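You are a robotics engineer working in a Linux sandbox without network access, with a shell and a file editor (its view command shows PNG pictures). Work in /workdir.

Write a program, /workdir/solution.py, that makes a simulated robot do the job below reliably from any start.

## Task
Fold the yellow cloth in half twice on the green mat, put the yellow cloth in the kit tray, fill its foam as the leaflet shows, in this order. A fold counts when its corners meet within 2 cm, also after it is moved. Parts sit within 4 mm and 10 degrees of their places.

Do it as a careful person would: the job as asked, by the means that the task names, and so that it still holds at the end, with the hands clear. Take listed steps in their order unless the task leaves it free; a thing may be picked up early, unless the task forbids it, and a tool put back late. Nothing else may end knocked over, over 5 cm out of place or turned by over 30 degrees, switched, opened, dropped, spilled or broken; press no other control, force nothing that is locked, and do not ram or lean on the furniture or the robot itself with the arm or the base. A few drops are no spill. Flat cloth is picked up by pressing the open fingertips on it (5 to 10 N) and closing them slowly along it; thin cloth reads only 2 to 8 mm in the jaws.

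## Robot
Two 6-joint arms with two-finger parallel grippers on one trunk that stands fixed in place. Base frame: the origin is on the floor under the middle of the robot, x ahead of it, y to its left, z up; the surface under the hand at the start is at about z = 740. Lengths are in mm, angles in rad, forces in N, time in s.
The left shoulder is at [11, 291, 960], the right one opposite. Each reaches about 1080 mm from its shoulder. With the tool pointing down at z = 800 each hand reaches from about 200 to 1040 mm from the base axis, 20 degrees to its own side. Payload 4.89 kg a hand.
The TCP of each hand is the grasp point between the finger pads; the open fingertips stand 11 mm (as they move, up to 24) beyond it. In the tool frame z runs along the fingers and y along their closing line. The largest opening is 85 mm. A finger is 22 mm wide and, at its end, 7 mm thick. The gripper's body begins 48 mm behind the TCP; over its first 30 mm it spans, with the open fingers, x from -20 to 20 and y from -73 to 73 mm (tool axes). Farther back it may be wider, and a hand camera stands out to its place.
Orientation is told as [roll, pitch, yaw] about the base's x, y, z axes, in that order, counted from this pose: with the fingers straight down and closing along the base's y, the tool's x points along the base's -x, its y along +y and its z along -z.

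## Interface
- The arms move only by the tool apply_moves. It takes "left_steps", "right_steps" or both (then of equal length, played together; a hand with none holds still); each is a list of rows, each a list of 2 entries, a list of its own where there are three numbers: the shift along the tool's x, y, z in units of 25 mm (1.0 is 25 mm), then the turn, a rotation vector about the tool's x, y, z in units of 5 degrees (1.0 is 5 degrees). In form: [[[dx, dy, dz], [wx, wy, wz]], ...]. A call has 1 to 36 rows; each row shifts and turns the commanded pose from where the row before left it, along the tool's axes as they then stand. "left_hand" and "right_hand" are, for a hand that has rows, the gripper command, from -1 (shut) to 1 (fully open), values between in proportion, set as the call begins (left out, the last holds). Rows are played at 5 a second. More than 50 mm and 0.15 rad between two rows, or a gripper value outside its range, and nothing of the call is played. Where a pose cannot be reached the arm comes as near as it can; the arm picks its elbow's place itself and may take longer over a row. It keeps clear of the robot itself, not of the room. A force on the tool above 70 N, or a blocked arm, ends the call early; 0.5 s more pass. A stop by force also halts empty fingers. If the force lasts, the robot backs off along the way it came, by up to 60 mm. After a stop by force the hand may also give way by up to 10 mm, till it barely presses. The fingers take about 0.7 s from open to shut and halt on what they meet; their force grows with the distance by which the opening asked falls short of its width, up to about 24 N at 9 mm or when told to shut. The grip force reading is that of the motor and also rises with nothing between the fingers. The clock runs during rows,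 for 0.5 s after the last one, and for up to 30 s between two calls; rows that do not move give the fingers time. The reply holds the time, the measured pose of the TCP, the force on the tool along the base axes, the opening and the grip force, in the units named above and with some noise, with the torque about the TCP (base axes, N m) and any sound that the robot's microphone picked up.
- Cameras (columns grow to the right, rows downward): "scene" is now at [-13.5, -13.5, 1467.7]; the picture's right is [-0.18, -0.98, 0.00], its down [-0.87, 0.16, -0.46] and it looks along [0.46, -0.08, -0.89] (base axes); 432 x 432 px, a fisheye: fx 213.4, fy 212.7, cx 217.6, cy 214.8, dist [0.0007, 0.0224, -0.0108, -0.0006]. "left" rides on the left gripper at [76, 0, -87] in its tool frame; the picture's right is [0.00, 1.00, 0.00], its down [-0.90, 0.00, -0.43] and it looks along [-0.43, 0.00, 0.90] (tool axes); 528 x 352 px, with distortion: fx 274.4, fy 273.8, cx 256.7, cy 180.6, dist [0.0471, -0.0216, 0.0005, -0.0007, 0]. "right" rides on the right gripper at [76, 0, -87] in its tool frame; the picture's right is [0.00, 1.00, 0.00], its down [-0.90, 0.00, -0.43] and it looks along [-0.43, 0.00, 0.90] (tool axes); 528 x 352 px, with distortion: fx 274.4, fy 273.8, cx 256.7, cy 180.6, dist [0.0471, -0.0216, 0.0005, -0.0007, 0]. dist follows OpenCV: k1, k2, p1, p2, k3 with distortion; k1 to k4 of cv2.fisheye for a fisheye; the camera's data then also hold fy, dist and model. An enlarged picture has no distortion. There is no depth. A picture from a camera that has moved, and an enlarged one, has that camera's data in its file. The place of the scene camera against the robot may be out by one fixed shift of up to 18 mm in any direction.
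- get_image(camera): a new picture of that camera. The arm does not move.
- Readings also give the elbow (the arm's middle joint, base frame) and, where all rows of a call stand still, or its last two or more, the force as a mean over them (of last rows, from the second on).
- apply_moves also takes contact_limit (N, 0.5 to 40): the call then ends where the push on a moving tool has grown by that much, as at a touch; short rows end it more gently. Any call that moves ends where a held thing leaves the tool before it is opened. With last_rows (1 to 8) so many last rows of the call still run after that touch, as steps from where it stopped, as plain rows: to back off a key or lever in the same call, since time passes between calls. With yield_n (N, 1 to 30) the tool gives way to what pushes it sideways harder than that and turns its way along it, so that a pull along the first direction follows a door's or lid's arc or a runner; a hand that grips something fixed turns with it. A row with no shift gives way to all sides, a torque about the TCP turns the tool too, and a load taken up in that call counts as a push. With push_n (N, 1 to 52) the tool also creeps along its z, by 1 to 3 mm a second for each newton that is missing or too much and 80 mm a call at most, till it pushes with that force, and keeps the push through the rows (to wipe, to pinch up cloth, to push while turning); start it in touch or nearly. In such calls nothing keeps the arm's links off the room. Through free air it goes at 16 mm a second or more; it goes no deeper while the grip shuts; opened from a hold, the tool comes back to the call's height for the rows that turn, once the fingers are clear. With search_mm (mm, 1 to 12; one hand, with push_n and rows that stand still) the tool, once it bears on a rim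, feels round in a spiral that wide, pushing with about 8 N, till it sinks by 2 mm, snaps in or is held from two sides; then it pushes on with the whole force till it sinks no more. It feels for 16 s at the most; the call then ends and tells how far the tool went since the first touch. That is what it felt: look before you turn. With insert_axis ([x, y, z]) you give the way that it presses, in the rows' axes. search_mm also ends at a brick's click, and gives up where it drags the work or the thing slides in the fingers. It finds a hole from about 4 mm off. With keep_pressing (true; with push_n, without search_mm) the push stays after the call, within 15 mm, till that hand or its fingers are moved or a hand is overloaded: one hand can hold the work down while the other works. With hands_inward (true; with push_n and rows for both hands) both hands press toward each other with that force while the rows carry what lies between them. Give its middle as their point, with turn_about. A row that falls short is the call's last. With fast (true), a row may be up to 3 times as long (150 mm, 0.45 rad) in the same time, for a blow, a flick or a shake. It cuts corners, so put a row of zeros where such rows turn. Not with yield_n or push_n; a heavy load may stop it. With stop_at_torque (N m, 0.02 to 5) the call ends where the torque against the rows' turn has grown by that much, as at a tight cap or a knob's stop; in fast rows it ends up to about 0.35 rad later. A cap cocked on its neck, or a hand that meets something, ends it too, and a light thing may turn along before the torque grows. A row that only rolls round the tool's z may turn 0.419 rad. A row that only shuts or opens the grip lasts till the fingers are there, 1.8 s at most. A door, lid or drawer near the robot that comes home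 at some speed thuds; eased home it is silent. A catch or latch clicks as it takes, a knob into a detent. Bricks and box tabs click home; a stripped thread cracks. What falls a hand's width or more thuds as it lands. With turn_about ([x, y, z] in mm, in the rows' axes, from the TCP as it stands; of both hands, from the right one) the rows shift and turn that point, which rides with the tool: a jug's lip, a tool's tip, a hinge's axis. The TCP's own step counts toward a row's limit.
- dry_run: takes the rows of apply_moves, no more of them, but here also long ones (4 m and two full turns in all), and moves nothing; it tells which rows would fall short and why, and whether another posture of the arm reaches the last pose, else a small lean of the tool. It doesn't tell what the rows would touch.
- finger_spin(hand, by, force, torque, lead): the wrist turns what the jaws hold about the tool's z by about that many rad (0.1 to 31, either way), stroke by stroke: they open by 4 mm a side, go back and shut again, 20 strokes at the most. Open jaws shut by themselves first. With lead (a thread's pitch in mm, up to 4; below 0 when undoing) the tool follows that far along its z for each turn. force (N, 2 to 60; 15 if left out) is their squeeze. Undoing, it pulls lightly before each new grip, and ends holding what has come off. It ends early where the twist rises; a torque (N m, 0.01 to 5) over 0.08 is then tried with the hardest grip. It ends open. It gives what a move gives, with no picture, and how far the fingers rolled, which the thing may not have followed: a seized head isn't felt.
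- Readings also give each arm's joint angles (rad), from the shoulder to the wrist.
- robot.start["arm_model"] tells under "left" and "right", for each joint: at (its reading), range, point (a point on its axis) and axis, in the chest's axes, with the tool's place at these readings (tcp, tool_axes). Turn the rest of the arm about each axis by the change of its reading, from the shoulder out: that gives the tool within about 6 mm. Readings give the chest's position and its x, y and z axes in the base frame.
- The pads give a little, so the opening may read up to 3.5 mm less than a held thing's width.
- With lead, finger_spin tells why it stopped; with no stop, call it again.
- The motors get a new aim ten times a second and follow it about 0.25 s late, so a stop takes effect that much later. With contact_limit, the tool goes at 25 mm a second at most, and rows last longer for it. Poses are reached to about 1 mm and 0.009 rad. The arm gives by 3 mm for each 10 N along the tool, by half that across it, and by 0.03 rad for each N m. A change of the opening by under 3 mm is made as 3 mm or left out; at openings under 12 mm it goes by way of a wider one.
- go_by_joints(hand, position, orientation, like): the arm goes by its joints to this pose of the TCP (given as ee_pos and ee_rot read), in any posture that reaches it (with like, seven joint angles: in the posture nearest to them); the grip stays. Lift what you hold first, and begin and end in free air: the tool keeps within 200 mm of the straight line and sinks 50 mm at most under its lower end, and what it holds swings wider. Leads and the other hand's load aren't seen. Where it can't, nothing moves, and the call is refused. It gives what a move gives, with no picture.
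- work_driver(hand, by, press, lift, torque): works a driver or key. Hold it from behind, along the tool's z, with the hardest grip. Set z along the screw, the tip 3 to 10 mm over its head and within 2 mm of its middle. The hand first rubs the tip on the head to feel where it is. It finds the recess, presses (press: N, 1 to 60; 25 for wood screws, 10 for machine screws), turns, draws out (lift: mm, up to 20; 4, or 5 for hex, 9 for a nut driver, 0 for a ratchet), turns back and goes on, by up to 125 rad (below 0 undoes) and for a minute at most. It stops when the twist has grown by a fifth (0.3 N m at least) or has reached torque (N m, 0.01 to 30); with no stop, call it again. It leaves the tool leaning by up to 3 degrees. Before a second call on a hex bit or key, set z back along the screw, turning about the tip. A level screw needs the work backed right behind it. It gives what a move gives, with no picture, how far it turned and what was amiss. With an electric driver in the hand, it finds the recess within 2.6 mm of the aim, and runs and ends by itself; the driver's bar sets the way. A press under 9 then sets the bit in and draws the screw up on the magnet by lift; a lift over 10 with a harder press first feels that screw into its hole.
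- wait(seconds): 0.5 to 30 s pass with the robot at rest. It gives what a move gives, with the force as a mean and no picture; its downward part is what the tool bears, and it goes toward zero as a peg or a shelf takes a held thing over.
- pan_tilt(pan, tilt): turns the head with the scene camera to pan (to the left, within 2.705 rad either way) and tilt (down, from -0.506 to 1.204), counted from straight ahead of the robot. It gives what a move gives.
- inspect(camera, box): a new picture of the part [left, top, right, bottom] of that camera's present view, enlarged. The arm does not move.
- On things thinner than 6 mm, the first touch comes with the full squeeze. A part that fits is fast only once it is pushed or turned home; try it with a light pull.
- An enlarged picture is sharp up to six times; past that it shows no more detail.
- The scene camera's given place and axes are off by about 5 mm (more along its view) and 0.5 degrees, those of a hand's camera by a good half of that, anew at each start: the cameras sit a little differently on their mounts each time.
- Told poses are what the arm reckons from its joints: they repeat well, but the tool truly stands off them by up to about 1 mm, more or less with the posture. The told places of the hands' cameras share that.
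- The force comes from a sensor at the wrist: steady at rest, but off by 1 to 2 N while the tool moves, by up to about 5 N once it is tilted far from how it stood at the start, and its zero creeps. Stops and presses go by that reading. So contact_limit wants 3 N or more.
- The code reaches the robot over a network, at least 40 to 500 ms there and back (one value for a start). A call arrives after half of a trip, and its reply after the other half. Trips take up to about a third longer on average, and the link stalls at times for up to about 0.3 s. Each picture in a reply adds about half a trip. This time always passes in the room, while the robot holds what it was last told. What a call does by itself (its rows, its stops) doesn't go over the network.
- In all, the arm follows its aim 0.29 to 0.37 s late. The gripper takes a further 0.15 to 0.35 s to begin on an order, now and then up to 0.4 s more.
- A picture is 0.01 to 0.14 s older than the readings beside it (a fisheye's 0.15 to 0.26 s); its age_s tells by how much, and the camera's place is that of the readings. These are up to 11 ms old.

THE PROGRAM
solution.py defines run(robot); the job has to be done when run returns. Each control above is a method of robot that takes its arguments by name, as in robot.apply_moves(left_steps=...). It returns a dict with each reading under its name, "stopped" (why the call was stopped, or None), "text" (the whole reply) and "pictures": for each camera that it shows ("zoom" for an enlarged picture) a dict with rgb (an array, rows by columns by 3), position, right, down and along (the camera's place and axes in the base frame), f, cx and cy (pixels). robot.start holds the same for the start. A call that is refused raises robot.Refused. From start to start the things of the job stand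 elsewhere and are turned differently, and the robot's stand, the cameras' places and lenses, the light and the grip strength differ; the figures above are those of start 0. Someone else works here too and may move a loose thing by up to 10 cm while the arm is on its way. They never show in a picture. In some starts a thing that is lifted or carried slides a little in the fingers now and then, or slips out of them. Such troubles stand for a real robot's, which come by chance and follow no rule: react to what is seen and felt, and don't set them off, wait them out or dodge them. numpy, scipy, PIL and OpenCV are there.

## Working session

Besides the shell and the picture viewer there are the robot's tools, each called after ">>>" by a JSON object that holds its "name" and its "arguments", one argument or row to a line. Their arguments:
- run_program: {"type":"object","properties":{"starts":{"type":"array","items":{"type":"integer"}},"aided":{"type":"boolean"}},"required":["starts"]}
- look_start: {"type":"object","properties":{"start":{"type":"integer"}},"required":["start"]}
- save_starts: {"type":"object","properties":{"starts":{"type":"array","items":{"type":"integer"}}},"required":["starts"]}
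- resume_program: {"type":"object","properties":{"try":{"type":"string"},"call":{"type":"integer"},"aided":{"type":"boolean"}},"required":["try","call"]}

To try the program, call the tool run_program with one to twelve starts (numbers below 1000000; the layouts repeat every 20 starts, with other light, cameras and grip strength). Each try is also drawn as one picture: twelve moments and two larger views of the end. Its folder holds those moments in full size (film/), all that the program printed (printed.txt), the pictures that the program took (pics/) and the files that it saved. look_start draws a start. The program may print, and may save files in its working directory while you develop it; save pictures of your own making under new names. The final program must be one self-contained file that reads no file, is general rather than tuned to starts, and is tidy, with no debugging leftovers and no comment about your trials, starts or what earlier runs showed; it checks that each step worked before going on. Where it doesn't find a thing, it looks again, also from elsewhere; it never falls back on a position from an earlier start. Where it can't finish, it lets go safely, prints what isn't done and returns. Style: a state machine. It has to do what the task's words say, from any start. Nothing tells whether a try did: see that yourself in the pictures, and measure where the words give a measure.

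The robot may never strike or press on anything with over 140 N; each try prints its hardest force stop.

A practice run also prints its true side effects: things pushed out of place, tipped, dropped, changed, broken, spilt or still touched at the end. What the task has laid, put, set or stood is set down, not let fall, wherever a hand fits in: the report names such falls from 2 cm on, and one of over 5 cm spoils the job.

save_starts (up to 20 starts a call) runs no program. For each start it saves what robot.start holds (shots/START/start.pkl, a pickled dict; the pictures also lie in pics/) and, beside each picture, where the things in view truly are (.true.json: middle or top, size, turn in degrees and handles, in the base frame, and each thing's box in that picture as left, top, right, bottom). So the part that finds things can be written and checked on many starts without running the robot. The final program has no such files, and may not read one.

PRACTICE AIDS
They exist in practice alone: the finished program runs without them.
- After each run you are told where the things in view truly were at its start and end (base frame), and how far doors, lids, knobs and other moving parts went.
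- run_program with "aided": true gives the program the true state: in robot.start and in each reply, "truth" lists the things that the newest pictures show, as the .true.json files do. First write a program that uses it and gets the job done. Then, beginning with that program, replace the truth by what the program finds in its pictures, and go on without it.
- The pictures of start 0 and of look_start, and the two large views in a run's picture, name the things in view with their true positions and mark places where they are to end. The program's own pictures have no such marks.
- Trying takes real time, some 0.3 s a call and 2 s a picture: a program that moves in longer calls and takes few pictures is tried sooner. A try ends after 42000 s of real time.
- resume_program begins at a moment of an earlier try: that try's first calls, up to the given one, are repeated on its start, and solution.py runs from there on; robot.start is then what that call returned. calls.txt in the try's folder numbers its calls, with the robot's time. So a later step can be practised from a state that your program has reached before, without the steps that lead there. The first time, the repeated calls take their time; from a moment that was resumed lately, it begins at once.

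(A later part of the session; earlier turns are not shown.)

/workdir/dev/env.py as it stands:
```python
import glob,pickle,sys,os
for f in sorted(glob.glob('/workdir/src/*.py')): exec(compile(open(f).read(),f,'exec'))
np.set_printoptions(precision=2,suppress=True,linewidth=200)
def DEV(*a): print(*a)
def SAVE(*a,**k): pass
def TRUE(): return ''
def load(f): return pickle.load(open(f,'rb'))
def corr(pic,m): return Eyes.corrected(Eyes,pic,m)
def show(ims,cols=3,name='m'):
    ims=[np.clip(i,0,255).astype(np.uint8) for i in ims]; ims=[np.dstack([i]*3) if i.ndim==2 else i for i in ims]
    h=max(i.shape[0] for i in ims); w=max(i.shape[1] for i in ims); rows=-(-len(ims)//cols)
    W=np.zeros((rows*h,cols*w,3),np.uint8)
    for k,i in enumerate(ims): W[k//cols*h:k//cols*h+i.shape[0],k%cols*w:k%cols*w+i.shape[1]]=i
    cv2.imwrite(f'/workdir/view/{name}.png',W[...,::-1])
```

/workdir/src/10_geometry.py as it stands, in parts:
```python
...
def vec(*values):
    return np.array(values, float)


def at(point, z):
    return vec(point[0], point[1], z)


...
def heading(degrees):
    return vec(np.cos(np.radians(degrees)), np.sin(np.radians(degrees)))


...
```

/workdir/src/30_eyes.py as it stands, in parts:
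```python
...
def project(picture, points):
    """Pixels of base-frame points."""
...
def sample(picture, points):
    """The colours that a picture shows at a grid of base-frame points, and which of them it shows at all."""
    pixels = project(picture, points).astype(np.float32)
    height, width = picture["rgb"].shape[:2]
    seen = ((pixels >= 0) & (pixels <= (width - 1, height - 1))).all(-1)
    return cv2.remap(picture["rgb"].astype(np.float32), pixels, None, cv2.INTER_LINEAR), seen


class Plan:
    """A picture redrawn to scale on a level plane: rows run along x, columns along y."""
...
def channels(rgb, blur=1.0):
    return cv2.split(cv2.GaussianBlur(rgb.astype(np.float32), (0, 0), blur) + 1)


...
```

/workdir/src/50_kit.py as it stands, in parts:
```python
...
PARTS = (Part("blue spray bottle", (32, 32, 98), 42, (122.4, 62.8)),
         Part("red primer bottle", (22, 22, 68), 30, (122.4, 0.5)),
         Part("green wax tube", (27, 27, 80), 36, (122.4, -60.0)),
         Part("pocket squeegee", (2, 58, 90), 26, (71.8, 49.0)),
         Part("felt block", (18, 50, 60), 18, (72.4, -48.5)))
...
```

>>> {"name": "run_program", "arguments": {
  "starts": [20,21,22,24,26,28,30,31,32,33,35,39],
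  "aided": true
}}

```text
start 20: the program ran to its end; ended at 241 s after 163 calls; force stops 0; side effects: none; picture: runs/100_start20/film.png
truly, at the start (base frame, mm): yellow cloth middle [771.0, 245.0, 759.0], its own corners [[745.0, 285.0, 748.0], [690.0, 237.0, 745.0], [881.0, 188.0, 745.0], [884.0, 318.0, 745.0]], 31% lying open; green mat top [775.0, 180.0, 744.0], turned 90.0 degrees; kit tray top [680.0, -190.0, 744.0], turned -90.0 degrees; blue spray bottle middle [791.0, -335.0, 789.0], turned -42.0 degrees; red primer bottle middle [868.0, -366.0, 774.0], turned -27.0 degrees; green wax tube middle [481.0, -212.0, 780.0], turned 6.0 degrees; pocket squeegee middle [609.0, -345.0, 789.0], turned -90.0 degrees; felt block middle [708.0, -438.0, 770.0], turned 129.0 degrees; kit tray middle [730.0, -190.0, 755.0], turned -90.0 degrees
truly, at the end (base frame, mm): yellow cloth middle [771.0, 245.0, 759.0], its own corners [[745.0, 285.0, 748.0], [690.0, 237.0, 745.0], [881.0, 188.0, 745.0], [884.0, 318.0, 745.0]], 31% lying open; green mat top [775.0, 180.0, 744.0], turned 90.0 degrees; kit tray top [680.0, -190.0, 744.0], turned -90.0 degrees; blue spray bottle middle [852.0, -128.0, 793.0], turned -41.0 degrees; red primer bottle middle [852.0, -190.0, 778.0], turned -86.0 degrees; green wax tube middle [852.0, -250.0, 784.0], turned 36.0 degrees; pocket squeegee middle [804.0, -141.0, 789.0], turned -90.0 degrees; felt block middle [802.0, -239.0, 774.0], turned 90.0 degrees; kit tray middle [730.0, -190.0, 755.0], turned -90.0 degrees; cleaning kit leaflet middle [1030.0, -302.0, 873.0], turned -91.0 degrees; wax tin middle [530.0, 735.0, 748.0], turned -100.0 degrees; red pack middle [435.0, 745.0, 748.0], turned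 -87.0 degrees; brush middle [630.0, 745.0, 749.0], turned -96.0 degrees

start 21: the program ran to its end; ended at 287 s after 163 calls; force stops 0; side effects: none; picture: runs/100_start21/film.png
truly, at the start (base frame, mm): yellow cloth middle [739.0, 270.0, 762.0], its own corners [[701.0, 306.0, 745.0], [654.0, 249.0, 745.0], [836.0, 223.0, 745.0], [853.0, 340.0, 745.0]], 34% lying open; green mat top [725.0, 180.0, 744.0], turned 90.0 degrees; kit tray top [630.0, -190.0, 744.0], turned -90.0 degrees; blue spray bottle middle [658.0, -406.0, 789.0], turned -98.0 degrees; red primer bottle middle [781.0, -449.0, 774.0], turned 80.0 degrees; green wax tube middle [827.0, -351.0, 780.0], turned 20.0 degrees; pocket squeegee middle [559.0, -345.0, 789.0], turned -90.0 degrees; felt block middle [478.0, -296.0, 770.0], turned 130.0 degrees; kit tray middle [680.0, -190.0, 755.0], turned -90.0 degrees
truly, at the end (base frame, mm): yellow cloth middle [739.0, 270.0, 762.0], its own corners [[701.0, 306.0, 745.0], [654.0, 249.0, 745.0], [836.0, 223.0, 745.0], [853.0, 340.0, 745.0]], 34% lying open; green mat top [725.0, 180.0, 744.0], turned 90.0 degrees; kit tray top [630.0, -190.0, 744.0], turned -90.0 degrees; blue spray bottle middle [802.0, -127.0, 793.0], turned -82.0 degrees; red primer bottle middle [803.0, -188.0, 778.0], turned -10.0 degrees; green wax tube middle [804.0, -250.0, 784.0], turned 35.0 degrees; pocket squeegee middle [750.0, -140.0, 789.0], turned -90.0 degrees; felt block middle [753.0, -239.0, 774.0], turned -90.0 degrees; kit tray middle [680.0, -190.0, 755.0], turned -90.0 degrees; cleaning kit leaflet middle [984.0, -285.0, 873.0], turned -90.0 degrees; wax tin middle [480.0, 735.0, 748.0], turned -100.0 degrees;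 brush middle [580.0, 745.0, 749.0], turned -96.0 degrees

start 22: the program ran to its end; ended at 221 s after 163 calls; force stops 0; side effects: none; picture: runs/100_start22/film.png
truly, at the start (base frame, mm): yellow cloth middle [789.0, 172.0, 758.0], its own corners [[770.0, 223.0, 749.0], [709.0, 186.0, 745.0], [861.0, 69.0, 745.0], [906.0, 220.0, 746.0]], 37% lying open; green mat top [725.0, 180.0, 744.0], turned 90.0 degrees; kit tray top [630.0, -190.0, 744.0], turned -90.0 degrees; blue spray bottle middle [625.0, -346.0, 789.0], turned 179.0 degrees; red primer bottle middle [770.0, -385.0, 774.0], turned 57.0 degrees; green wax tube middle [443.0, -239.0, 780.0], turned 16.0 degrees; pocket squeegee middle [559.0, -345.0, 789.0], turned -90.0 degrees; felt block middle [677.0, -472.0, 770.0], turned -126.0 degrees; kit tray middle [680.0, -190.0, 755.0], turned -90.0 degrees; cleaning kit leaflet middle [959.0, -293.0, 873.0], turned -88.0 degrees
truly, at the end (base frame, mm): yellow cloth middle [789.0, 172.0, 758.0], its own corners [[770.0, 223.0, 749.0], [709.0, 186.0, 745.0], [861.0, 69.0, 745.0], [906.0, 220.0, 746.0]], 37% lying open; green mat top [725.0, 180.0, 744.0], turned 90.0 degrees; kit tray top [630.0, -190.0, 744.0], turned -90.0 degrees; blue spray bottle middle [801.0, -127.0, 793.0], turned 179.0 degrees; red primer bottle middle [803.0, -190.0, 778.0], turned -3.0 degrees; green wax tube middle [802.0, -249.0, 784.0], turned 46.0 degrees; pocket squeegee middle [750.0, -140.0, 789.0], turned -90.0 degrees; felt block middle [752.0, -239.0, 774.0], turned -90.0 degrees; kit tray middle [680.0, -190.0, 755.0], turned -90.0 degrees; cleaning kit leaflet middle [959.0, -293.0, 873.0], turned -88.0 degrees; wax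 tin middle [480.0, 735.0, 748.0], turned -100.0 degrees; brush middle [580.0, 745.0, 749.0], turned -96.0 degrees

start 24: the program ran to its end; ended at 245 s after 162 calls; force stops 0; side effects: none; picture: runs/100_start24/film.png
truly, at the start (base frame, mm): yellow cloth middle [736.0, 213.0, 761.0], its own corners [[699.0, 258.0, 745.0], [664.0, 195.0, 745.0], [850.0, 216.0, 745.0], [798.0, 338.0, 745.0]], 30% lying open; green mat top [675.0, 180.0, 744.0], turned 90.0 degrees; kit tray top [580.0, -190.0, 744.0], turned -90.0 degrees; blue spray bottle middle [733.0, -427.0, 789.0], turned -82.0 degrees; red primer bottle middle [759.0, -358.0, 774.0], turned 19.0 degrees; green wax tube middle [562.0, -344.0, 780.0], turned -133.0 degrees; pocket squeegee middle [509.0, -345.0, 789.0], turned -90.0 degrees; felt block middle [659.0, -347.0, 770.0], turned -109.0 degrees; kit tray middle [630.0, -190.0, 755.0], turned -90.0 degrees
truly, at the end (base frame, mm): yellow cloth middle [736.0, 213.0, 761.0], its own corners [[699.0, 258.0, 745.0], [664.0, 195.0, 745.0], [850.0, 216.0, 745.0], [798.0, 338.0, 745.0]], 30% lying open; green mat top [675.0, 180.0, 744.0], turned 90.0 degrees; kit tray top [580.0, -190.0, 744.0], turned -90.0 degrees; blue spray bottle middle [752.0, -128.0, 793.0], turned -127.0 degrees; red primer bottle middle [752.0, -190.0, 778.0], turned 80.0 degrees; green wax tube middle [752.0, -250.0, 784.0], turned -105.0 degrees; pocket squeegee middle [561.0, -201.0, 745.0], turned 92.0 degrees; felt block middle [702.0, -239.0, 774.0], turned -90.0 degrees; kit tray middle [630.0, -190.0, 755.0], turned -90.0 degrees; cleaning kit leaflet middle [911.0, -305.0, 873.0], turned -86.0 degrees; brush middle [530.0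, 745.0, 749.0], turned -96.0 degrees; wax tin middle [430.0, 735.0, 748.0], turned -100.0 degrees

start 26: the program ran to its end; ended at 217 s after 163 calls; force stops 0; side effects: none; picture: runs/100_start26/film.png
truly, at the start (base frame, mm): yellow cloth middle [854.0, 152.0, 758.0], its own corners [[821.0, 198.0, 749.0], [773.0, 145.0, 745.0], [957.0, 91.0, 745.0], [954.0, 240.0, 747.0]], 35% lying open; green mat top [775.0, 80.0, 744.0], turned 90.0 degrees; kit tray top [680.0, -290.0, 744.0], turned -90.0 degrees; blue spray bottle middle [806.0, -470.0, 789.0], turned -100.0 degrees; red primer bottle middle [874.0, -468.0, 774.0], turned 58.0 degrees; green wax tube middle [722.0, -473.0, 780.0], turned -132.0 degrees; pocket squeegee middle [609.0, -445.0, 789.0], turned -90.0 degrees; felt block middle [862.0, -530.0, 770.0], turned -168.0 degrees; kit tray middle [730.0, -290.0, 755.0], turned -90.0 degrees; cleaning kit leaflet middle [1014.0, -390.0, 873.0], turned -90.0 degrees
truly, at the end (base frame, mm): yellow cloth middle [854.0, 152.0, 758.0], its own corners [[821.0, 198.0, 749.0], [773.0, 145.0, 745.0], [957.0, 91.0, 745.0], [954.0, 240.0, 747.0]], 35% lying open; green mat top [775.0, 80.0, 744.0], turned 90.0 degrees; kit tray top [680.0, -290.0, 744.0], turned -90.0 degrees; blue spray bottle middle [853.0, -228.0, 793.0], turned -99.0 degrees; red primer bottle middle [852.0, -290.0, 778.0], turned 13.0 degrees; green wax tube middle [853.0, -349.0, 784.0], turned -102.0 degrees; pocket squeegee middle [805.0, -240.0, 789.0], turned -90.0 degrees; felt block middle [803.0, -339.0, 774.0], turned -90.0 degrees; kit tray middle [730.0, -290.0, 755.0], turned -90.0 degrees; cleaning kit leaflet middle [1014.0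, -390.0, 873.0], turned -90.0 degrees; wax tin middle [530.0, 635.0, 748.0], turned -100.0 degrees; red pack middle [435.0, 645.0, 748.0], turned -87.0 degrees; brush middle [630.0, 645.0, 749.0], turned -96.0 degrees; mailer right inner wall middle [490.0, 746.0, 741.0], turned to 0.0 degrees (shut 90.0, open 0.0)
truly, parts that move: mailer right inner wall turns from 90 (shut) to 0 (open) degrees: 0 at the start, 0 to 0 on the way, 0 at the end

start 28: the program ran to its end; ended at 236 s after 163 calls; force stops 0; side effects: none; picture: runs/100_start28/film.png
truly, at the start (base frame, mm): yellow cloth middle [698.0, 249.0, 759.0], its own corners [[672.0, 286.0, 745.0], [611.0, 240.0, 745.0], [788.0, 169.0, 745.0], [808.0, 329.0, 745.0]], 37% lying open; green mat top [725.0, 130.0, 744.0], turned 90.0 degrees; kit tray top [630.0, -240.0, 744.0], turned -90.0 degrees; blue spray bottle middle [698.0, -439.0, 789.0], turned -10.0 degrees; red primer bottle middle [774.0, -457.0, 774.0], turned -23.0 degrees; green wax tube middle [704.0, -530.0, 780.0], turned -162.0 degrees; pocket squeegee middle [559.0, -395.0, 789.0], turned -90.0 degrees; felt block middle [633.0, -402.0, 770.0], turned 83.0 degrees; kit tray middle [680.0, -240.0, 755.0], turned -90.0 degrees
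truly, at the end (base frame, mm): yellow cloth middle [698.0, 249.0, 759.0], its own corners [[672.0, 286.0, 745.0], [611.0, 240.0, 745.0], [788.0, 169.0, 745.0], [808.0, 329.0, 745.0]], 37% lying open; green mat top [725.0, 130.0, 744.0], turned 90.0 degrees; kit tray top [630.0, -240.0, 744.0], turned -90.0 degrees; blue spray bottle middle [802.0, -177.0, 793.0], turned -9.0 degrees; red primer bottle middle [801.0, -240.0, 778.0], turned 19.0 degrees; green wax tube middle [803.0, -300.0, 784.0], turned 123.0 degrees; pocket squeegee middle [755.0, -190.0, 789.0], turned -90.0 degrees; felt block middle [752.0, -290.0, 774.0], turned -90.0 degrees; kit tray middle [680.0, -240.0, 755.0], turned -90.0 degrees; cleaning kit leaflet middle [973.0, -351.0, 873.0], turned -91.0 degrees; wax tin middle [480.0, 685.0, 748.0], turned -100.0 degrees; brush middle [580.0, 695.0, 749.0], turned -96.0 degrees; red pack middle [385.0, 695.0, 748.0], turned -87.0 degrees

start 30: the program ran to its end; ended at 235 s after 163 calls; force stops 0; side effects: none; picture: runs/100_start30/film.png
truly, at the start (base frame, mm): yellow cloth middle [765.0, 160.0, 759.0], its own corners [[732.0, 224.0, 764.0], [683.0, 151.0, 745.0], [863.0, 86.0, 745.0], [898.0, 235.0, 745.0]], 36% lying open; green mat top [725.0, 130.0, 744.0], turned 90.0 degrees; kit tray top [630.0, -240.0, 744.0], turned -90.0 degrees; blue spray bottle middle [762.0, -516.0, 789.0], turned 160.0 degrees; red primer bottle middle [791.0, -411.0, 774.0], turned -31.0 degrees; green wax tube middle [669.0, -463.0, 780.0], turned -139.0 degrees; pocket squeegee middle [559.0, -395.0, 789.0], turned -90.0 degrees; felt block middle [852.0, -409.0, 770.0], turned 109.0 degrees; kit tray middle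 [680.0, -240.0, 755.0], turned -90.0 degrees
truly, at the end (base frame, mm): yellow cloth middle [765.0, 160.0, 759.0], its own corners [[732.0, 224.0, 764.0], [683.0, 151.0, 745.0], [863.0, 86.0, 745.0], [898.0, 235.0, 745.0]], 36% lying open; green mat top [725.0, 130.0, 744.0], turned 90.0 degrees; kit tray top [630.0, -240.0, 744.0], turned -90.0 degrees; blue spray bottle middle [803.0, -177.0, 793.0], turned -140.0 degrees; red primer bottle middle [803.0, -240.0, 778.0], turned -90.0 degrees; green wax tube middle [803.0, -300.0, 784.0], turned -109.0 degrees; pocket squeegee middle [753.0, -191.0, 789.0], turned -90.0 degrees; felt block middle [752.0, -288.0, 774.0], turned 90.0 degrees; kit tray middle [680.0, -240.0, 755.0], turned -90.0 degrees; cleaning kit leaflet middle [984.0, -335.0, 873.0], turned -90.0 degrees; wax tin middle [480.0, 685.0, 748.0], turned -100.0 degrees; brush middle [580.0, 695.0, 749.0], turned -96.0 degrees; red pack middle [385.0, 695.0, 748.0], turned -87.0 degrees

start 31: the program ran to its end; ended at 275 s after 163 calls; force stops 0; side effects: none; picture: runs/100_start31/film.png
truly, at the start (base frame, mm): yellow cloth middle [712.0, 268.0, 760.0], its own corners [[697.0, 321.0, 745.0], [642.0, 253.0, 745.0], [825.0, 234.0, 745.0], [802.0, 373.0, 745.0]], 31% lying open; green mat top [725.0, 180.0, 744.0], turned 90.0 degrees; kit tray top [630.0, -190.0, 744.0], turned -90.0 degrees; blue spray bottle middle [753.0, -392.0, 789.0], turned 173.0 degrees; red primer bottle middle [735.0, -325.0, 774.0], turned 180.0 degrees; green wax tube middle [492.0, -222.0, 780.0], turned -61.0 degrees; pocket squeegee middle [559.0, -345.0, 789.0], turned -90.0 degrees; felt block middle [501.0, -461.0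, 770.0], turned -5.0 degrees; kit tray middle [680.0, -190.0, 755.0], turned -90.0 degrees
truly, at the end (base frame, mm): yellow cloth middle [712.0, 268.0, 760.0], its own corners [[697.0, 321.0, 745.0], [642.0, 253.0, 745.0], [825.0, 234.0, 745.0], [802.0, 373.0, 745.0]], 31% lying open; green mat top [725.0, 180.0, 744.0], turned 90.0 degrees; kit tray top [630.0, -190.0, 744.0], turned -90.0 degrees; blue spray bottle middle [803.0, -127.0, 793.0], turned 173.0 degrees; red primer bottle middle [802.0, -188.0, 778.0], turned 120.0 degrees; green wax tube middle [803.0, -249.0, 784.0], turned -77.0 degrees; pocket squeegee middle [753.0, -141.0, 789.0], turned -90.0 degrees; felt block middle [752.0, -238.0, 774.0], turned -90.0 degrees; kit tray middle [680.0, -190.0, 755.0], turned -90.0 degrees; cleaning kit leaflet middle [947.0, -314.0, 873.0], turned -89.0 degrees; wax tin middle [480.0, 735.0, 748.0], turned -100.0 degrees; brush middle [580.0, 745.0, 749.0], turned -96.0 degrees

start 32: the program ran to its end; ended at 272 s after 163 calls; force stops 0; side effects: none; picture: runs/100_start32/film.png
truly, at the start (base frame, mm): yellow cloth middle [701.0, 238.0, 763.0], its own corners [[696.0, 281.0, 745.0], [611.0, 266.0, 745.0], [772.0, 154.0, 745.0], [843.0, 282.0, 746.0]], 33% lying open; green mat top [675.0, 180.0, 744.0], turned 90.0 degrees; kit tray top [580.0, -190.0, 744.0], turned -90.0 degrees; blue spray bottle middle [337.0, -281.0, 789.0], turned 79.0 degrees; red primer bottle middle [458.0, -436.0, 774.0], turned 142.0 degrees; green wax tube middle [650.0, -427.0, 780.0], turned 102.0 degrees; pocket squeegee middle [509.0, -345.0, 789.0], turned -90.0 degrees; felt block middle [695.0, -379.0, 770.0], turned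 -166.0 degrees; kit tray middle [630.0, -190.0, 755.0], turned -90.0 degrees; cleaning kit leaflet middle [902.0, -343.0, 873.0], turned -91.0 degrees
truly, at the end (base frame, mm): yellow cloth middle [701.0, 238.0, 763.0], its own corners [[696.0, 281.0, 745.0], [611.0, 266.0, 745.0], [772.0, 154.0, 745.0], [843.0, 282.0, 746.0]], 33% lying open; green mat top [675.0, 180.0, 744.0], turned 90.0 degrees; kit tray top [580.0, -190.0, 744.0], turned -90.0 degrees; blue spray bottle middle [752.0, -127.0, 793.0], turned 79.0 degrees; red primer bottle middle [753.0, -190.0, 778.0], turned -143.0 degrees; green wax tube middle [752.0, -250.0, 784.0], turned 42.0 degrees; pocket squeegee middle [704.0, -141.0, 789.0], turned -90.0 degrees; felt block middle [703.0, -238.0, 774.0], turned -90.0 degrees; kit tray middle [630.0, -190.0, 755.0], turned -90.0 degrees; cleaning kit leaflet middle [902.0, -343.0, 873.0], turned -91.0 degrees; brush middle [530.0, 745.0, 749.0], turned -96.0 degrees; wax tin middle [430.0, 735.0, 748.0], turned -100.0 degrees

start 33: the program ran to its end; ended at 263 s after 163 calls; force stops 0; side effects: none; picture: runs/100_start33/film.png
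truly, at the start (base frame, mm): yellow cloth middle [730.0, 157.0, 758.0], its own corners [[719.0, 199.0, 748.0], [652.0, 180.0, 745.0], [799.0, 53.0, 746.0], [872.0, 191.0, 746.0]], 34% lying open; kit tray top [630.0, -190.0, 744.0], turned -90.0 degrees; blue spray bottle middle [454.0, -322.0, 789.0], turned 55.0 degrees; red primer bottle middle [794.0, -337.0, 774.0], turned -56.0 degrees; green wax tube middle [622.0, -386.0, 780.0], turned 159.0 degrees; pocket squeegee middle [559.0, -345.0, 789.0], turned -90.0 degrees; felt block middle [703.0, -481.0, 770.0], turned -176.0 degrees; kit tray middle [680.0, -190.0, 755.0], turned -90.0 degrees
truly, at the end (base frame, mm): yellow cloth middle [730.0, 157.0, 758.0], its own corners [[719.0, 199.0, 748.0], [652.0, 180.0, 745.0], [799.0, 53.0, 746.0], [872.0, 191.0, 746.0]], 34% lying open; kit tray top [631.0, -190.0, 744.0], turned -90.0 degrees; blue spray bottle middle [805.0, -128.0, 793.0], turned 56.0 degrees; red primer bottle middle [803.0, -189.0, 778.0], turned 0.0 degrees; green wax tube middle [805.0, -250.0, 784.0], turned -170.0 degrees; pocket squeegee middle [757.0, -142.0, 789.0], turned -90.0 degrees; felt block middle [755.0, -239.0, 774.0], turned -90.0 degrees; kit tray middle [681.0, -190.0, 755.0], turned -90.0 degrees; cleaning kit leaflet middle [976.0, -301.0, 873.0], turned -92.0 degrees; wax tin middle [480.0, 735.0, 748.0], turned -100.0 degrees; brush middle [580.0, 745.0, 749.0], turned -96.0 degrees

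start 35: the program ran to its end; ended at 234 s after 162 calls; force stops 0; side effects: none; picture: runs/100_start35/film.png
truly, at the start (base frame, mm): yellow cloth middle [758.0, 174.0, 758.0], its own corners [[750.0, 235.0, 745.0], [679.0, 204.0, 745.0], [842.0, 91.0, 745.0], [882.0, 226.0, 746.0]], 36% lying open; green mat top [725.0, 80.0, 744.0], turned 90.0 degrees; kit tray top [630.0, -290.0, 744.0], turned -90.0 degrees; blue spray bottle middle [612.0, -525.0, 789.0], turned -91.0 degrees; red primer bottle middle [650.0, -459.0, 774.0], turned -43.0 degrees; green wax tube middle [695.0, -547.0, 780.0], turned 94.0 degrees; pocket squeegee middle [559.0, -445.0, 789.0], turned -90.0 degrees; felt block middle [394.0, -405.0, 770.0], turned -21.0 degrees; kit tray middle [680.0, -290.0, 755.0], turned -90.0 degrees
truly, at the end (base frame, mm): yellow cloth middle [758.0, 174.0, 758.0], its own corners [[750.0, 235.0, 745.0], [679.0, 204.0, 745.0], [842.0, 91.0, 745.0], [882.0, 226.0, 746.0]], 36% lying open; green mat top [725.0, 80.0, 744.0], turned 90.0 degrees; kit tray top [630.0, -291.0, 744.0], turned -90.0 degrees; blue spray bottle middle [638.0, -483.0, 789.0], turned -98.0 degrees; red primer bottle middle [703.0, -474.0, 751.0], turned 137.0 degrees; green wax tube middle [801.0, -352.0, 784.0], turned 169.0 degrees; pocket squeegee middle [751.0, -241.0, 789.0], turned -90.0 degrees; felt block middle [753.0, -340.0, 774.0], turned -90.0 degrees; kit tray middle [680.0, -291.0, 755.0], turned -90.0 degrees; cleaning kit leaflet middle [961.0, -400.0, 873.0], turned -93.0 degrees; wax tin middle [480.0, 635.0, 748.0], turned -100.0 degrees; brush middle [580.0, 645.0, 749.0], turned -96.0 degrees; red pack middle [385.0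, 645.0, 748.0], turned -87.0 degrees; mailer right inner wall middle [440.0, 746.0, 741.0], turned to 0.0 degrees (shut 90.0, open 0.0)
truly, parts that move: mailer right inner wall turns from 90 (shut) to 0 (open) degrees: 0 at the start, 0 to 0 on the way, 0 at the end

start 39: the program ran to its end; ended at 226 s after 163 calls; force stops 0; side effects: none; picture: runs/100_start39/film.png
truly, at the start (base frame, mm): yellow cloth middle [769.0, 277.0, 758.0], its own corners [[729.0, 314.0, 745.0], [698.0, 250.0, 745.0], [883.0, 256.0, 746.0], [849.0, 394.0, 745.0]], 32% lying open; green mat top [725.0, 180.0, 744.0], turned 90.0 degrees; kit tray top [630.0, -190.0, 744.0], turned -90.0 degrees; blue spray bottle middle [684.0, -444.0, 789.0], turned -6.0 degrees; red primer bottle middle [615.0, -348.0, 774.0], turned 95.0 degrees; green wax tube middle [792.0, -429.0, 780.0], turned -177.0 degrees; pocket squeegee middle [559.0, -345.0, 789.0], turned -90.0 degrees; felt block middle [740.0, -362.0, 770.0], turned -123.0 degrees; kit tray middle [680.0, -190.0, 755.0], turned -90.0 degrees
truly, at the end (base frame, mm): yellow cloth middle [769.0, 277.0, 758.0], its own corners [[729.0, 314.0, 745.0], [698.0, 250.0, 745.0], [883.0, 256.0, 746.0], [849.0, 394.0, 745.0]], 32% lying open; green mat top [725.0, 180.0, 744.0], turned 90.0 degrees; kit tray top [630.0, -189.0, 744.0], turned -90.0 degrees; blue spray bottle middle [802.0, -127.0, 793.0], turned -97.0 degrees; red primer bottle middle [802.0, -189.0, 778.0], turned 155.0 degrees; green wax tube middle [802.0, -250.0, 784.0], turned 108.0 degrees; pocket squeegee middle [752.0, -140.0, 789.0], turned -90.0 degrees; felt block middle [753.0, -239.0, 774.0], turned -90.0 degrees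; kit tray middle [680.0, -189.0, 755.0], turned -90.0 degrees; cleaning kit leaflet middle [961.0, -319.0, 873.0], turned -89.0 degrees; wax tin middle [480.0, 735.0, 748.0], turned -100.0 degrees; brush middle [580.0, 745.0, 749.0], turned -96.0 degrees
```

```bash
cd /workdir; for d in runs/100_*; do echo; echo $d; grep -v calib $d/res.txt | sed -e 's/^[0-9]* //; s/None//; s/grip \(.\)[a-z]* */\n\1/; s/over \[[^]]*\]/o/; s/down True/d/; s/seat/s/; s/\.0\b//g; s/\[ */[/g; s/ *\]/]/g' | tr -s ' ' | tr '\n' ' '; grep -hi "reach\|sound" $d/log.txt | cut -c1-160; done
```

```text
runs/100_start20
 b30.4 [0. -0. -0.] [0. 0. 0.] o [0.9 -0.3 -0.2] 0 d 744.2 s 744 0 [0.6 -1.8]  rp 21.4 [-0. -0. -0.] [0. 0. 0.] o [-0.4 0.1 0.6] 0 d 743.6 s 744 0 [-0.4 -0.5]  g26.9 [0. -0. -0.] [0. -1. 0.] o [-0.4 -0.6 0.1] 1 d 744.1 s 744 0 [-0.4 0.]  p2.3 [90. -0. -0.] [0. 0. 0.] o [0.3 0.2 -5.1] 0 d 748.9 s 744 2 [2.2 0.]  f17.9 [-51. -9.4 11.7] [0. -1. 0.] o [0.4 -0.2 -0.3] 1 d 744.5 s 744 0 [-0.4 -0.5] 
runs/100_start21
 b30.5 [-15. -4.8 1.3] [0. 0. 0.] o [-0.1 0.1 -0.4] 0 d 744 s 744 0 [-0.4 0.2]  rp 21.6 [60. 7.5 13.] [1. 0. 0.] o [0.4 0.1 0.7] 0 d 743.3 s 744 0 [0.6 1.5]  g26.9 [-0. -0. -0.] [0. 0. 0.] o [1.3 0.4 1.2] 0 d 743.6 s 744 0 [1.6 0.]  p2.5 [90. -0. -0.] [1. 0. 0.] o [0.1 0.6 0.3] 0 d 743.5 s 744 4 [-1.8 1.]  f17.9 [-50. -0. -0.] [0. 0. 0.] o [0.2 -0.1 -0.3] 0 d 743.9 s 744 0 [0.6 -0.5] 
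runs/100_start22
 b30.8 [-0. -0. -0.] [0. 1. 0.] o [-0.1 -0.1 1.2] 1 d 743.1 s 744 0 [-1.4 0.2]  rp 21.6 [-0. -0. -0.] [0. 0. 0.] o [-0.1 -0.8 0.3] 1 d 744.4 s 744 0 [0.6 -0.5]  g26.8 [-0. -0. -0.] [0. 0. 0.] o [-0.5 -0.3 -1.1] 0 d 745.2 s 744 0 [-0.4 1.]  p2.4 [90. -0. -0.] [0. 0. 0.] o [-0.7 0.7 -0.] 0 d 744.5 s 744 2 [-1.8 1.]  f18 [54. 14.7 20.2] [0. 0. 0.] o [-0. 0.4 -0.8] 0 d 744.6 s 744 0 [-0.4 -0.5] 
runs/100_start24
 b30.9 [45. 7.1 7.1] [0. 0. 0.] o [-0. 0.3 0.2] 0 d 744.2 s 744 0 [-0.4 -0.8]  rp 21.6 [0. -0. -0.] [0. 0. 0.] o [0.3 -0.1 0.5] 1 d 743.9 s 744 0 [-0.4 -0.5]  g26.4 [-0. -0. -0.] [0. 0. 0.] o [-0.5 0.1 -1.9] 1 d 746.4 s 744 0 [-0.4 0.]  p2.4 [90. -0. -0.] [0. 0. 0.] LOST [587.6 -261.1 917.4] ([561, -201, 745], 92, 90) s 700 90 [-140.8 -60.]  f18 [71. -0. -0.] [-1. 0. 0.] o [0.5 -0.7 -5.5] 1 d 749.3 s 744 0 [-0.4 -0.5] 
runs/100_start26
 b30.4 [-0. -0. -0.] [0. -1. 0.] o [-0.2 -0.4 0.1] 0 d 744.4 s 744 0 [0.6 -0.8]  rp 21.6 [-15. -0. -0.] [0. 0. 0.] o [-0.3 -0.3 -0.3] 0 d 744.6 s 744 0 [-0.4 -0.5]  g26.9 [0. -0. -0.] [0. 0. 0.] o [1.1 0. 0.6] 0 d 744 s 744 0 [0.6 1.]  p2.3 [90. -0. -0.] [0. 0. 0.] o [-0.5 0.3 -0.1] 0 down False 744.1 s 744 0 [0.2 1.]  f49.9 [-78. -1. 4.9] [0. -1. 0.] o [-0.4 0.1 -1.] 0 d 745.2 s 744 0 [0.6 -0.5] 
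runs/100_start28
 b30.1 [0. -0. -0.] [0. 0. 0.] o [-0.2 -0.3 -0.3] 0 d 744.2 s 744 0 [-0.4 0.2]  rp 21.7 [0. -5. -0.] [0. 0. 0.] o [-1.2 -0.3 -1.8] 0 d 745.9 s 744 0 [-1.4 -0.5]  g26.7 [60. 10. 17.3] [-1. 0. 0.] o [-0.7 -0.5 -0.2] 1 d 744.4 s 744 0 [0.6 0.]  p2.5 [90. -0. -0.] [0. 0. 0.] o [0.5 1.1 -0.3] 0 d 744 s 744 0 [0.2 1.]  f18 [83. -0. -0.] [0. 0. 0.] o [-0.5 -0.9 0.1] 0 d 744.2 s 744 0 [-0.4 -1.5] 
runs/100_start30
 b30.4 [-60. -7.5 13.] [0. 0. 0.] o [0.5 -0.7 -0.2] 0 d 744.5 s 744 0 [0.6 0.2]  rp 21.6 [0. -0. -0.] [0. -1. 0.] o [-0.2 0.1 0.4] 1 d 744.2 s 744 0 [0.6 -0.5]  g26.8 [-0. -0. -0.] [0. -1. 0.] o [0.1 0.4 -0.] 1 d 744 s 744 0 [0.6 0.]  p2.3 [90. -0. -0.] [0. 0. 0.] o [0.2 0.1 -11.7] 0 d 755.8 s 744 0 [0.2 0.]  f50.1 [19. -0. -0.] [0. 0. 0.] o [-0.2 -0.2 -0.3] 0 d 743.9 s 744 0 [-0.4 0.5] 
runs/100_start31
 b30.4 [0. -0. -0.] [0. 1. 0.] o [0. 0.1 0.5] 1 d 743.8 s 744 0 [0.6 0.2]  rp 21.6 [0. -0. -0.] [0. 0. 0.] o [-0.4 0.6 0.6] 1 down False 743.4 s 744 0 [-0.4 1.5]  g26.4 [-0. -0. -0.] [0. 0. 0.] o [0.3 0.8 0.5] 0 d 744 s 744 0 [0.6 1.]  p2.3 [90. -0. -0.] [0. 0. 0.] o [0.2 0. 0.4] 0 d 744.1 s 744 1 [1.2 0.]  f50.1 [85. 1.3 14.9] [0. 0. 0.] o [0.2 0.2 -0.] 0 d 743.5 s 744 0 [-0.4 0.5] 
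runs/100_start32
 b30.8 [-0. -0. -0.] [0. 0. 0.] o [-0.3 -0.2 0.4] 0 d 743.8 s 744 0 [-0.4 0.2]  rp 21.6 [-30. -4.3 2.5] [0. 0. 0.] o [0.1 0.4 1.1] 0 d 743.4 s 744 0 [0.6 -0.5]  g26.8 [45. 7.1 7.1] [-1. 0. 0.] o [-1. 0.1 0.] 0 d 744.1 s 744 0 [-0.4 0.]  p2.4 [90. -0. -0.] [0. 0. 0.] o [0.4 0. 0.5] 0 d 743.9 s 744 3 [2.2 0.]  f18 [14. -0. -0.] [0. 0. 0.] o [0.2 0.2 1.1] 0 d 743.4 s 744 0 [0.6 0.5] 
runs/100_start33
 b30.7 [0. -0. -0.] [0. 0. 0.] o [0.7 -0.4 0.4] 0 d 743.8 s 744 0 [1.6 -0.8]  rp 21.4 [0. -0. -0.] [0. 0. 0.] o [0.1 1.2 0.2] 0 d 744 s 744 0 [-0.4 0.5]  g26.7 [0. -0. -0.] [0. 0. 0.] o [0.9 0.4 0.5] 0 d 744.3 s 744 0 [0.6 0.]  p2.3 [90. -0. -0.] [0. 0. 0.] o [-0.4 -0.1 0.4] 0 d 743.7 s 744 5 [3.2 -1.]  f50.2 [-86. -1.4 20.] [-1. 0. 0.] o [1.4 0.3 -6.1] 1 d 750.4 s 744 0 [2.6 -0.5] 
runs/100_start35
 b30.8 [0. -0. -0.] [0. -1. 0.] LOST [690.1 -404. 908.3] ([638, -483, 789], -98, 0) s 740 0 [-164.4 -255.8]  rp 0 [30. -0. -0.] [0. 0. 0.] o [-99.8 -184.5 -60.4] 90 down False 741.4 s 717 90 [-99.4 -184.5]  g26.8 [-75. -1.3 4.8] [-2. 0. 0.] o [-0.8 -0.5 -1.3] 0 d 744.6 s 744 0 [-1.4 -1.]  p2.4 [90. -0. -0.] [0. 0. 0.] o [-0.5 -0.5 -0.5] 0 d 745 s 744 1 [0.2 1.]  f18 [-21. -0. -0.] [0. -1. 0.] o [0.1 -1.8 -0.2] 1 d 744.4 s 744 0 [0.6 -1.5] 
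runs/100_start39
 b30.4 [90. 0. 10.] [-1. 0. 0.] o [-0.2 -0.5 -0.3] 0 d 744.6 s 744 0 [-0.4 -0.8]  rp 21.6 [-0. -0. -0.] [0. 0. 0.] o [0. -0.5 -0.1] 0 d 744.1 s 744 0 [-0.4 -0.5]  g26.8 [60. 5. 8.7] [-1. 0. 0.] o [-0.5 -0.2 0.] 1 d 743.9 s 744 0 [-0.4 0.]  p2.4 [90. -0. -0.] [0. 0. 0.] o [-0.2 0.5 0.3] 0 d 744.1 s 744 0 [0.2 1.]  f18 [57. -0. -0.] [0. 0. 0.] o [-0.5 -1.1 -0.2] 0 d 744.3 s 744 0 [0.6 -1.5] 
```

```bash
cd /workdir
python3 - <<'E'
exec(open('dev/env.py').read())
ims=[]
for s,ks in ((21,(10,11,16,17,22,23,28,29,34,35)),(31,(10,11,16,17,22,23,28,29,34,35))):
    fs=sorted(glob.glob(f'runs/100_start{s}/p*.pkl'))
    for j,k in enumerate(ks):
        d=load(fs[k]); p=d['pic']; c=project(p,vec(*d['truth'][PARTS[j//2].name]['centre']))
        ims.append(cv2.resize(cv2.getRectSubPix(p['rgb'],(130,130),tuple(c)),None,fx=2,fy=2,interpolation=cv2.INTER_CUBIC)[::-1,::-1])
for s in (21,31):
    fs=sorted(glob.glob(f'runs/100_start{s}/p*.pkl'))
    for f in fs[-2:]: ims.append(load(f)['pic']['rgb'][::-1,::-1][80:340,134:394])
show(ims,6)
E
```

```text
(no output)
```

View /workdir/view/m.png

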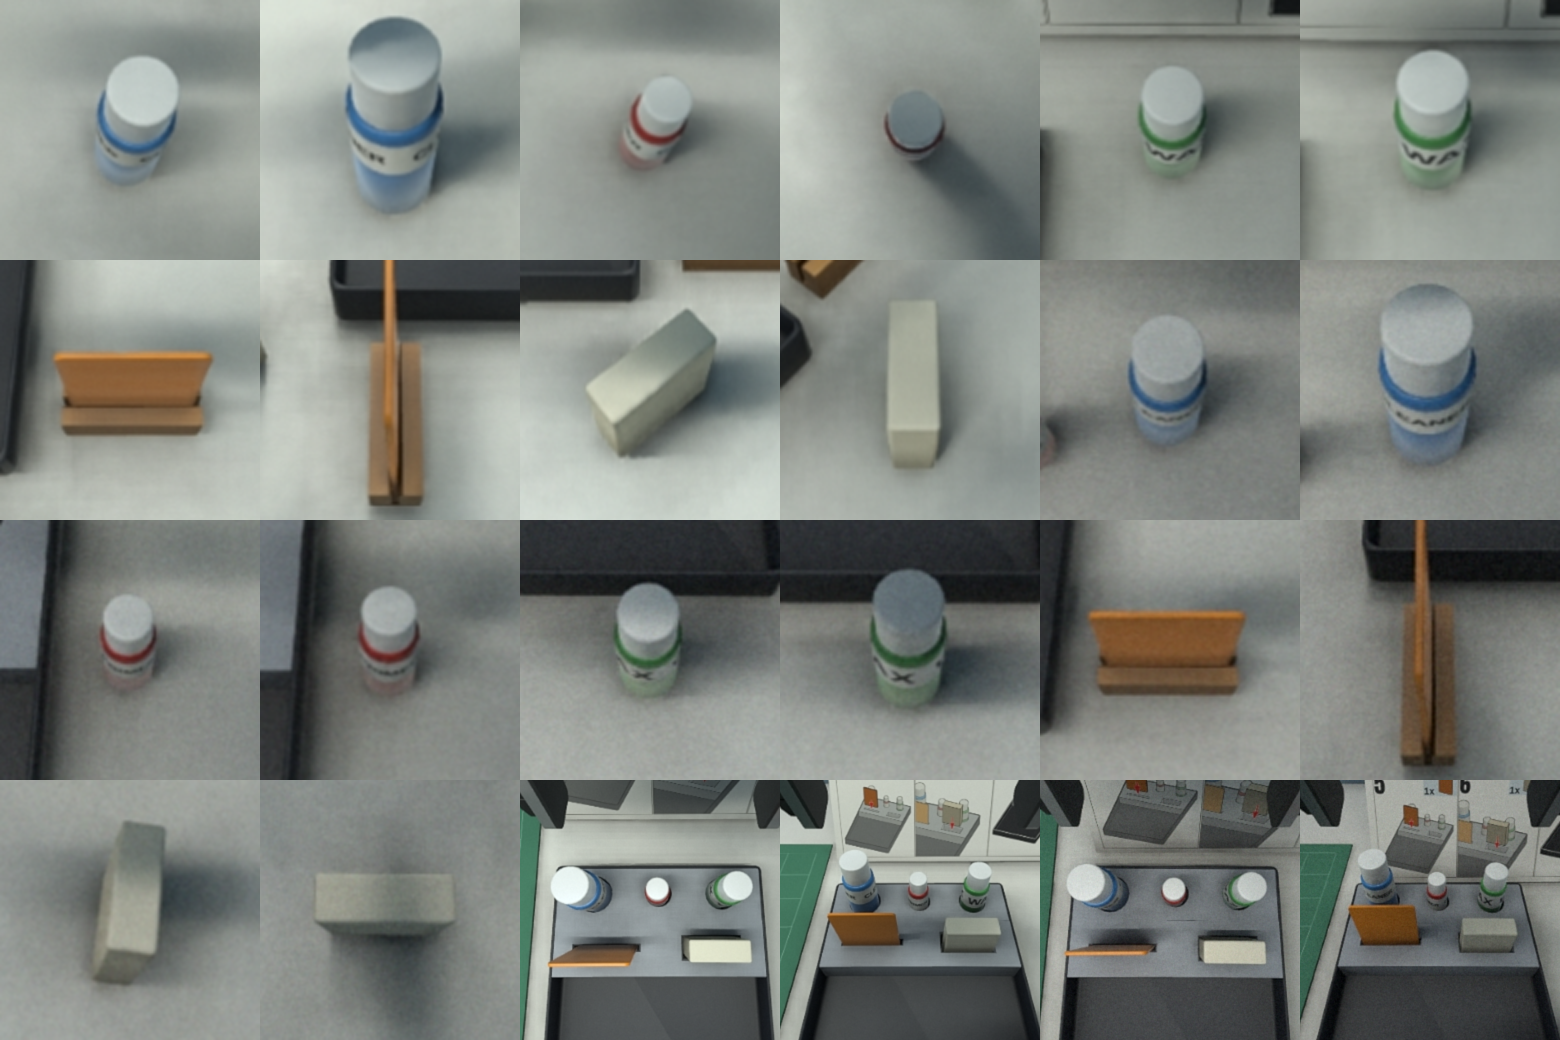

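```bash
cd /workdir && python3 - <<'E'
exec(open('dev/env.py').read())
ims=[]; plot=np.full((500,500,3),255,np.uint8)
cols=[(0,0,255),(255,0,0),(0,160,0),(255,140,0),(150,130,0)]
def dot(c,col):
    for u,v in c: cv2.circle(plot,(int(250+u*150),int(200-v*150)),1,col,-1)
for d in sorted(glob.glob('runs/100_*')):
    fs=sorted(glob.glob(d+'/p*.pkl')); m=load(d+'/mountr.pkl')['right']
    T=load(fs[5])['truth']; c=np.array(T['kit tray']['centre'][:2])
    def chroma(rgb): r,g,b=channels(rgb); return np.stack([np.log((r+8)/(g+8)),np.log((b+8)/(g+8))],-1)
    p=corr(load(fs[5])['pic'],m); pl=Plan(p,c+[-50,-250],120,740,4); w=np.median(chroma(pl.rgb)[pl.seen],0)
    for f in fs[5:9]:
        p=corr(load(f)['pic'],m); q=dict(p,rgb=chroma(p['rgb'])-w)
        pl=Plan(q,c+[-250,-250],100,740,20); dot(pl.rgb[pl.seen],(150,150,150))
        for pt,col in ((at(c+[0,-430],740),(0,200,255)),(at(c+[97,25],770),(0,0,0)),(at(c+[0,160],744),(0,255,150)),(at(c+[240,-200],800),(255,0,255))):
            v,s=sample(q,pt[None,None]); dot(v[s],col)
        for P,col in zip(PARTS,cols):
            pts=np.array([[at(T[P.name]['centre'],740+P.size[2]*h) for h in (0.05,0.55)]]); v,s=sample(q,pts); dot(v[s],col)
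cv2.line(plot,(250,0),(250,500),(0,0,0)); cv2.line(plot,(0,200),(500,200),(0,0,0)); ims.append(plot)
# proportions: unwrap the near side of each bottle
d='runs/100_start20'; fs=sorted(glob.glob(d+'/p*.pkl')); m=load(d+'/mountr.pkl')['right']
for P,k in zip(PARTS[:3],(11,17,23)):
    D=load(fs[k]); p=corr(D['pic'],m); c=vec(*D['truth'][P.name]['centre']); r=P.size[0]/2; h=P.size[2]
    cc=project(p,c); im=cv2.resize(cv2.getRectSubPix(p['rgb'],(125,125),tuple(cc)),None,fx=4,fy=4,interpolation=cv2.INTER_CUBIC)
    for rr,z in ((r,0),(r,.3*h),(r,.66*h),(r,.78*h),(.8*r,.78*h),(.8*r,h)):
        for a in range(0,360,15): cv2.circle(im,tuple(((project(p,at(c[:2]+rr*heading(a),740+z))-cc+62.5)*4).astype(int).tolist()),1,(255,0,255),-1)
    ims.append(im[::-1,::-1])
for f in fs[5:7]: ims.append(load(f)['pic']['rgb'][::-1,::-1][:,14:514])
show(ims,3)
E
```

```text
(no output)
```

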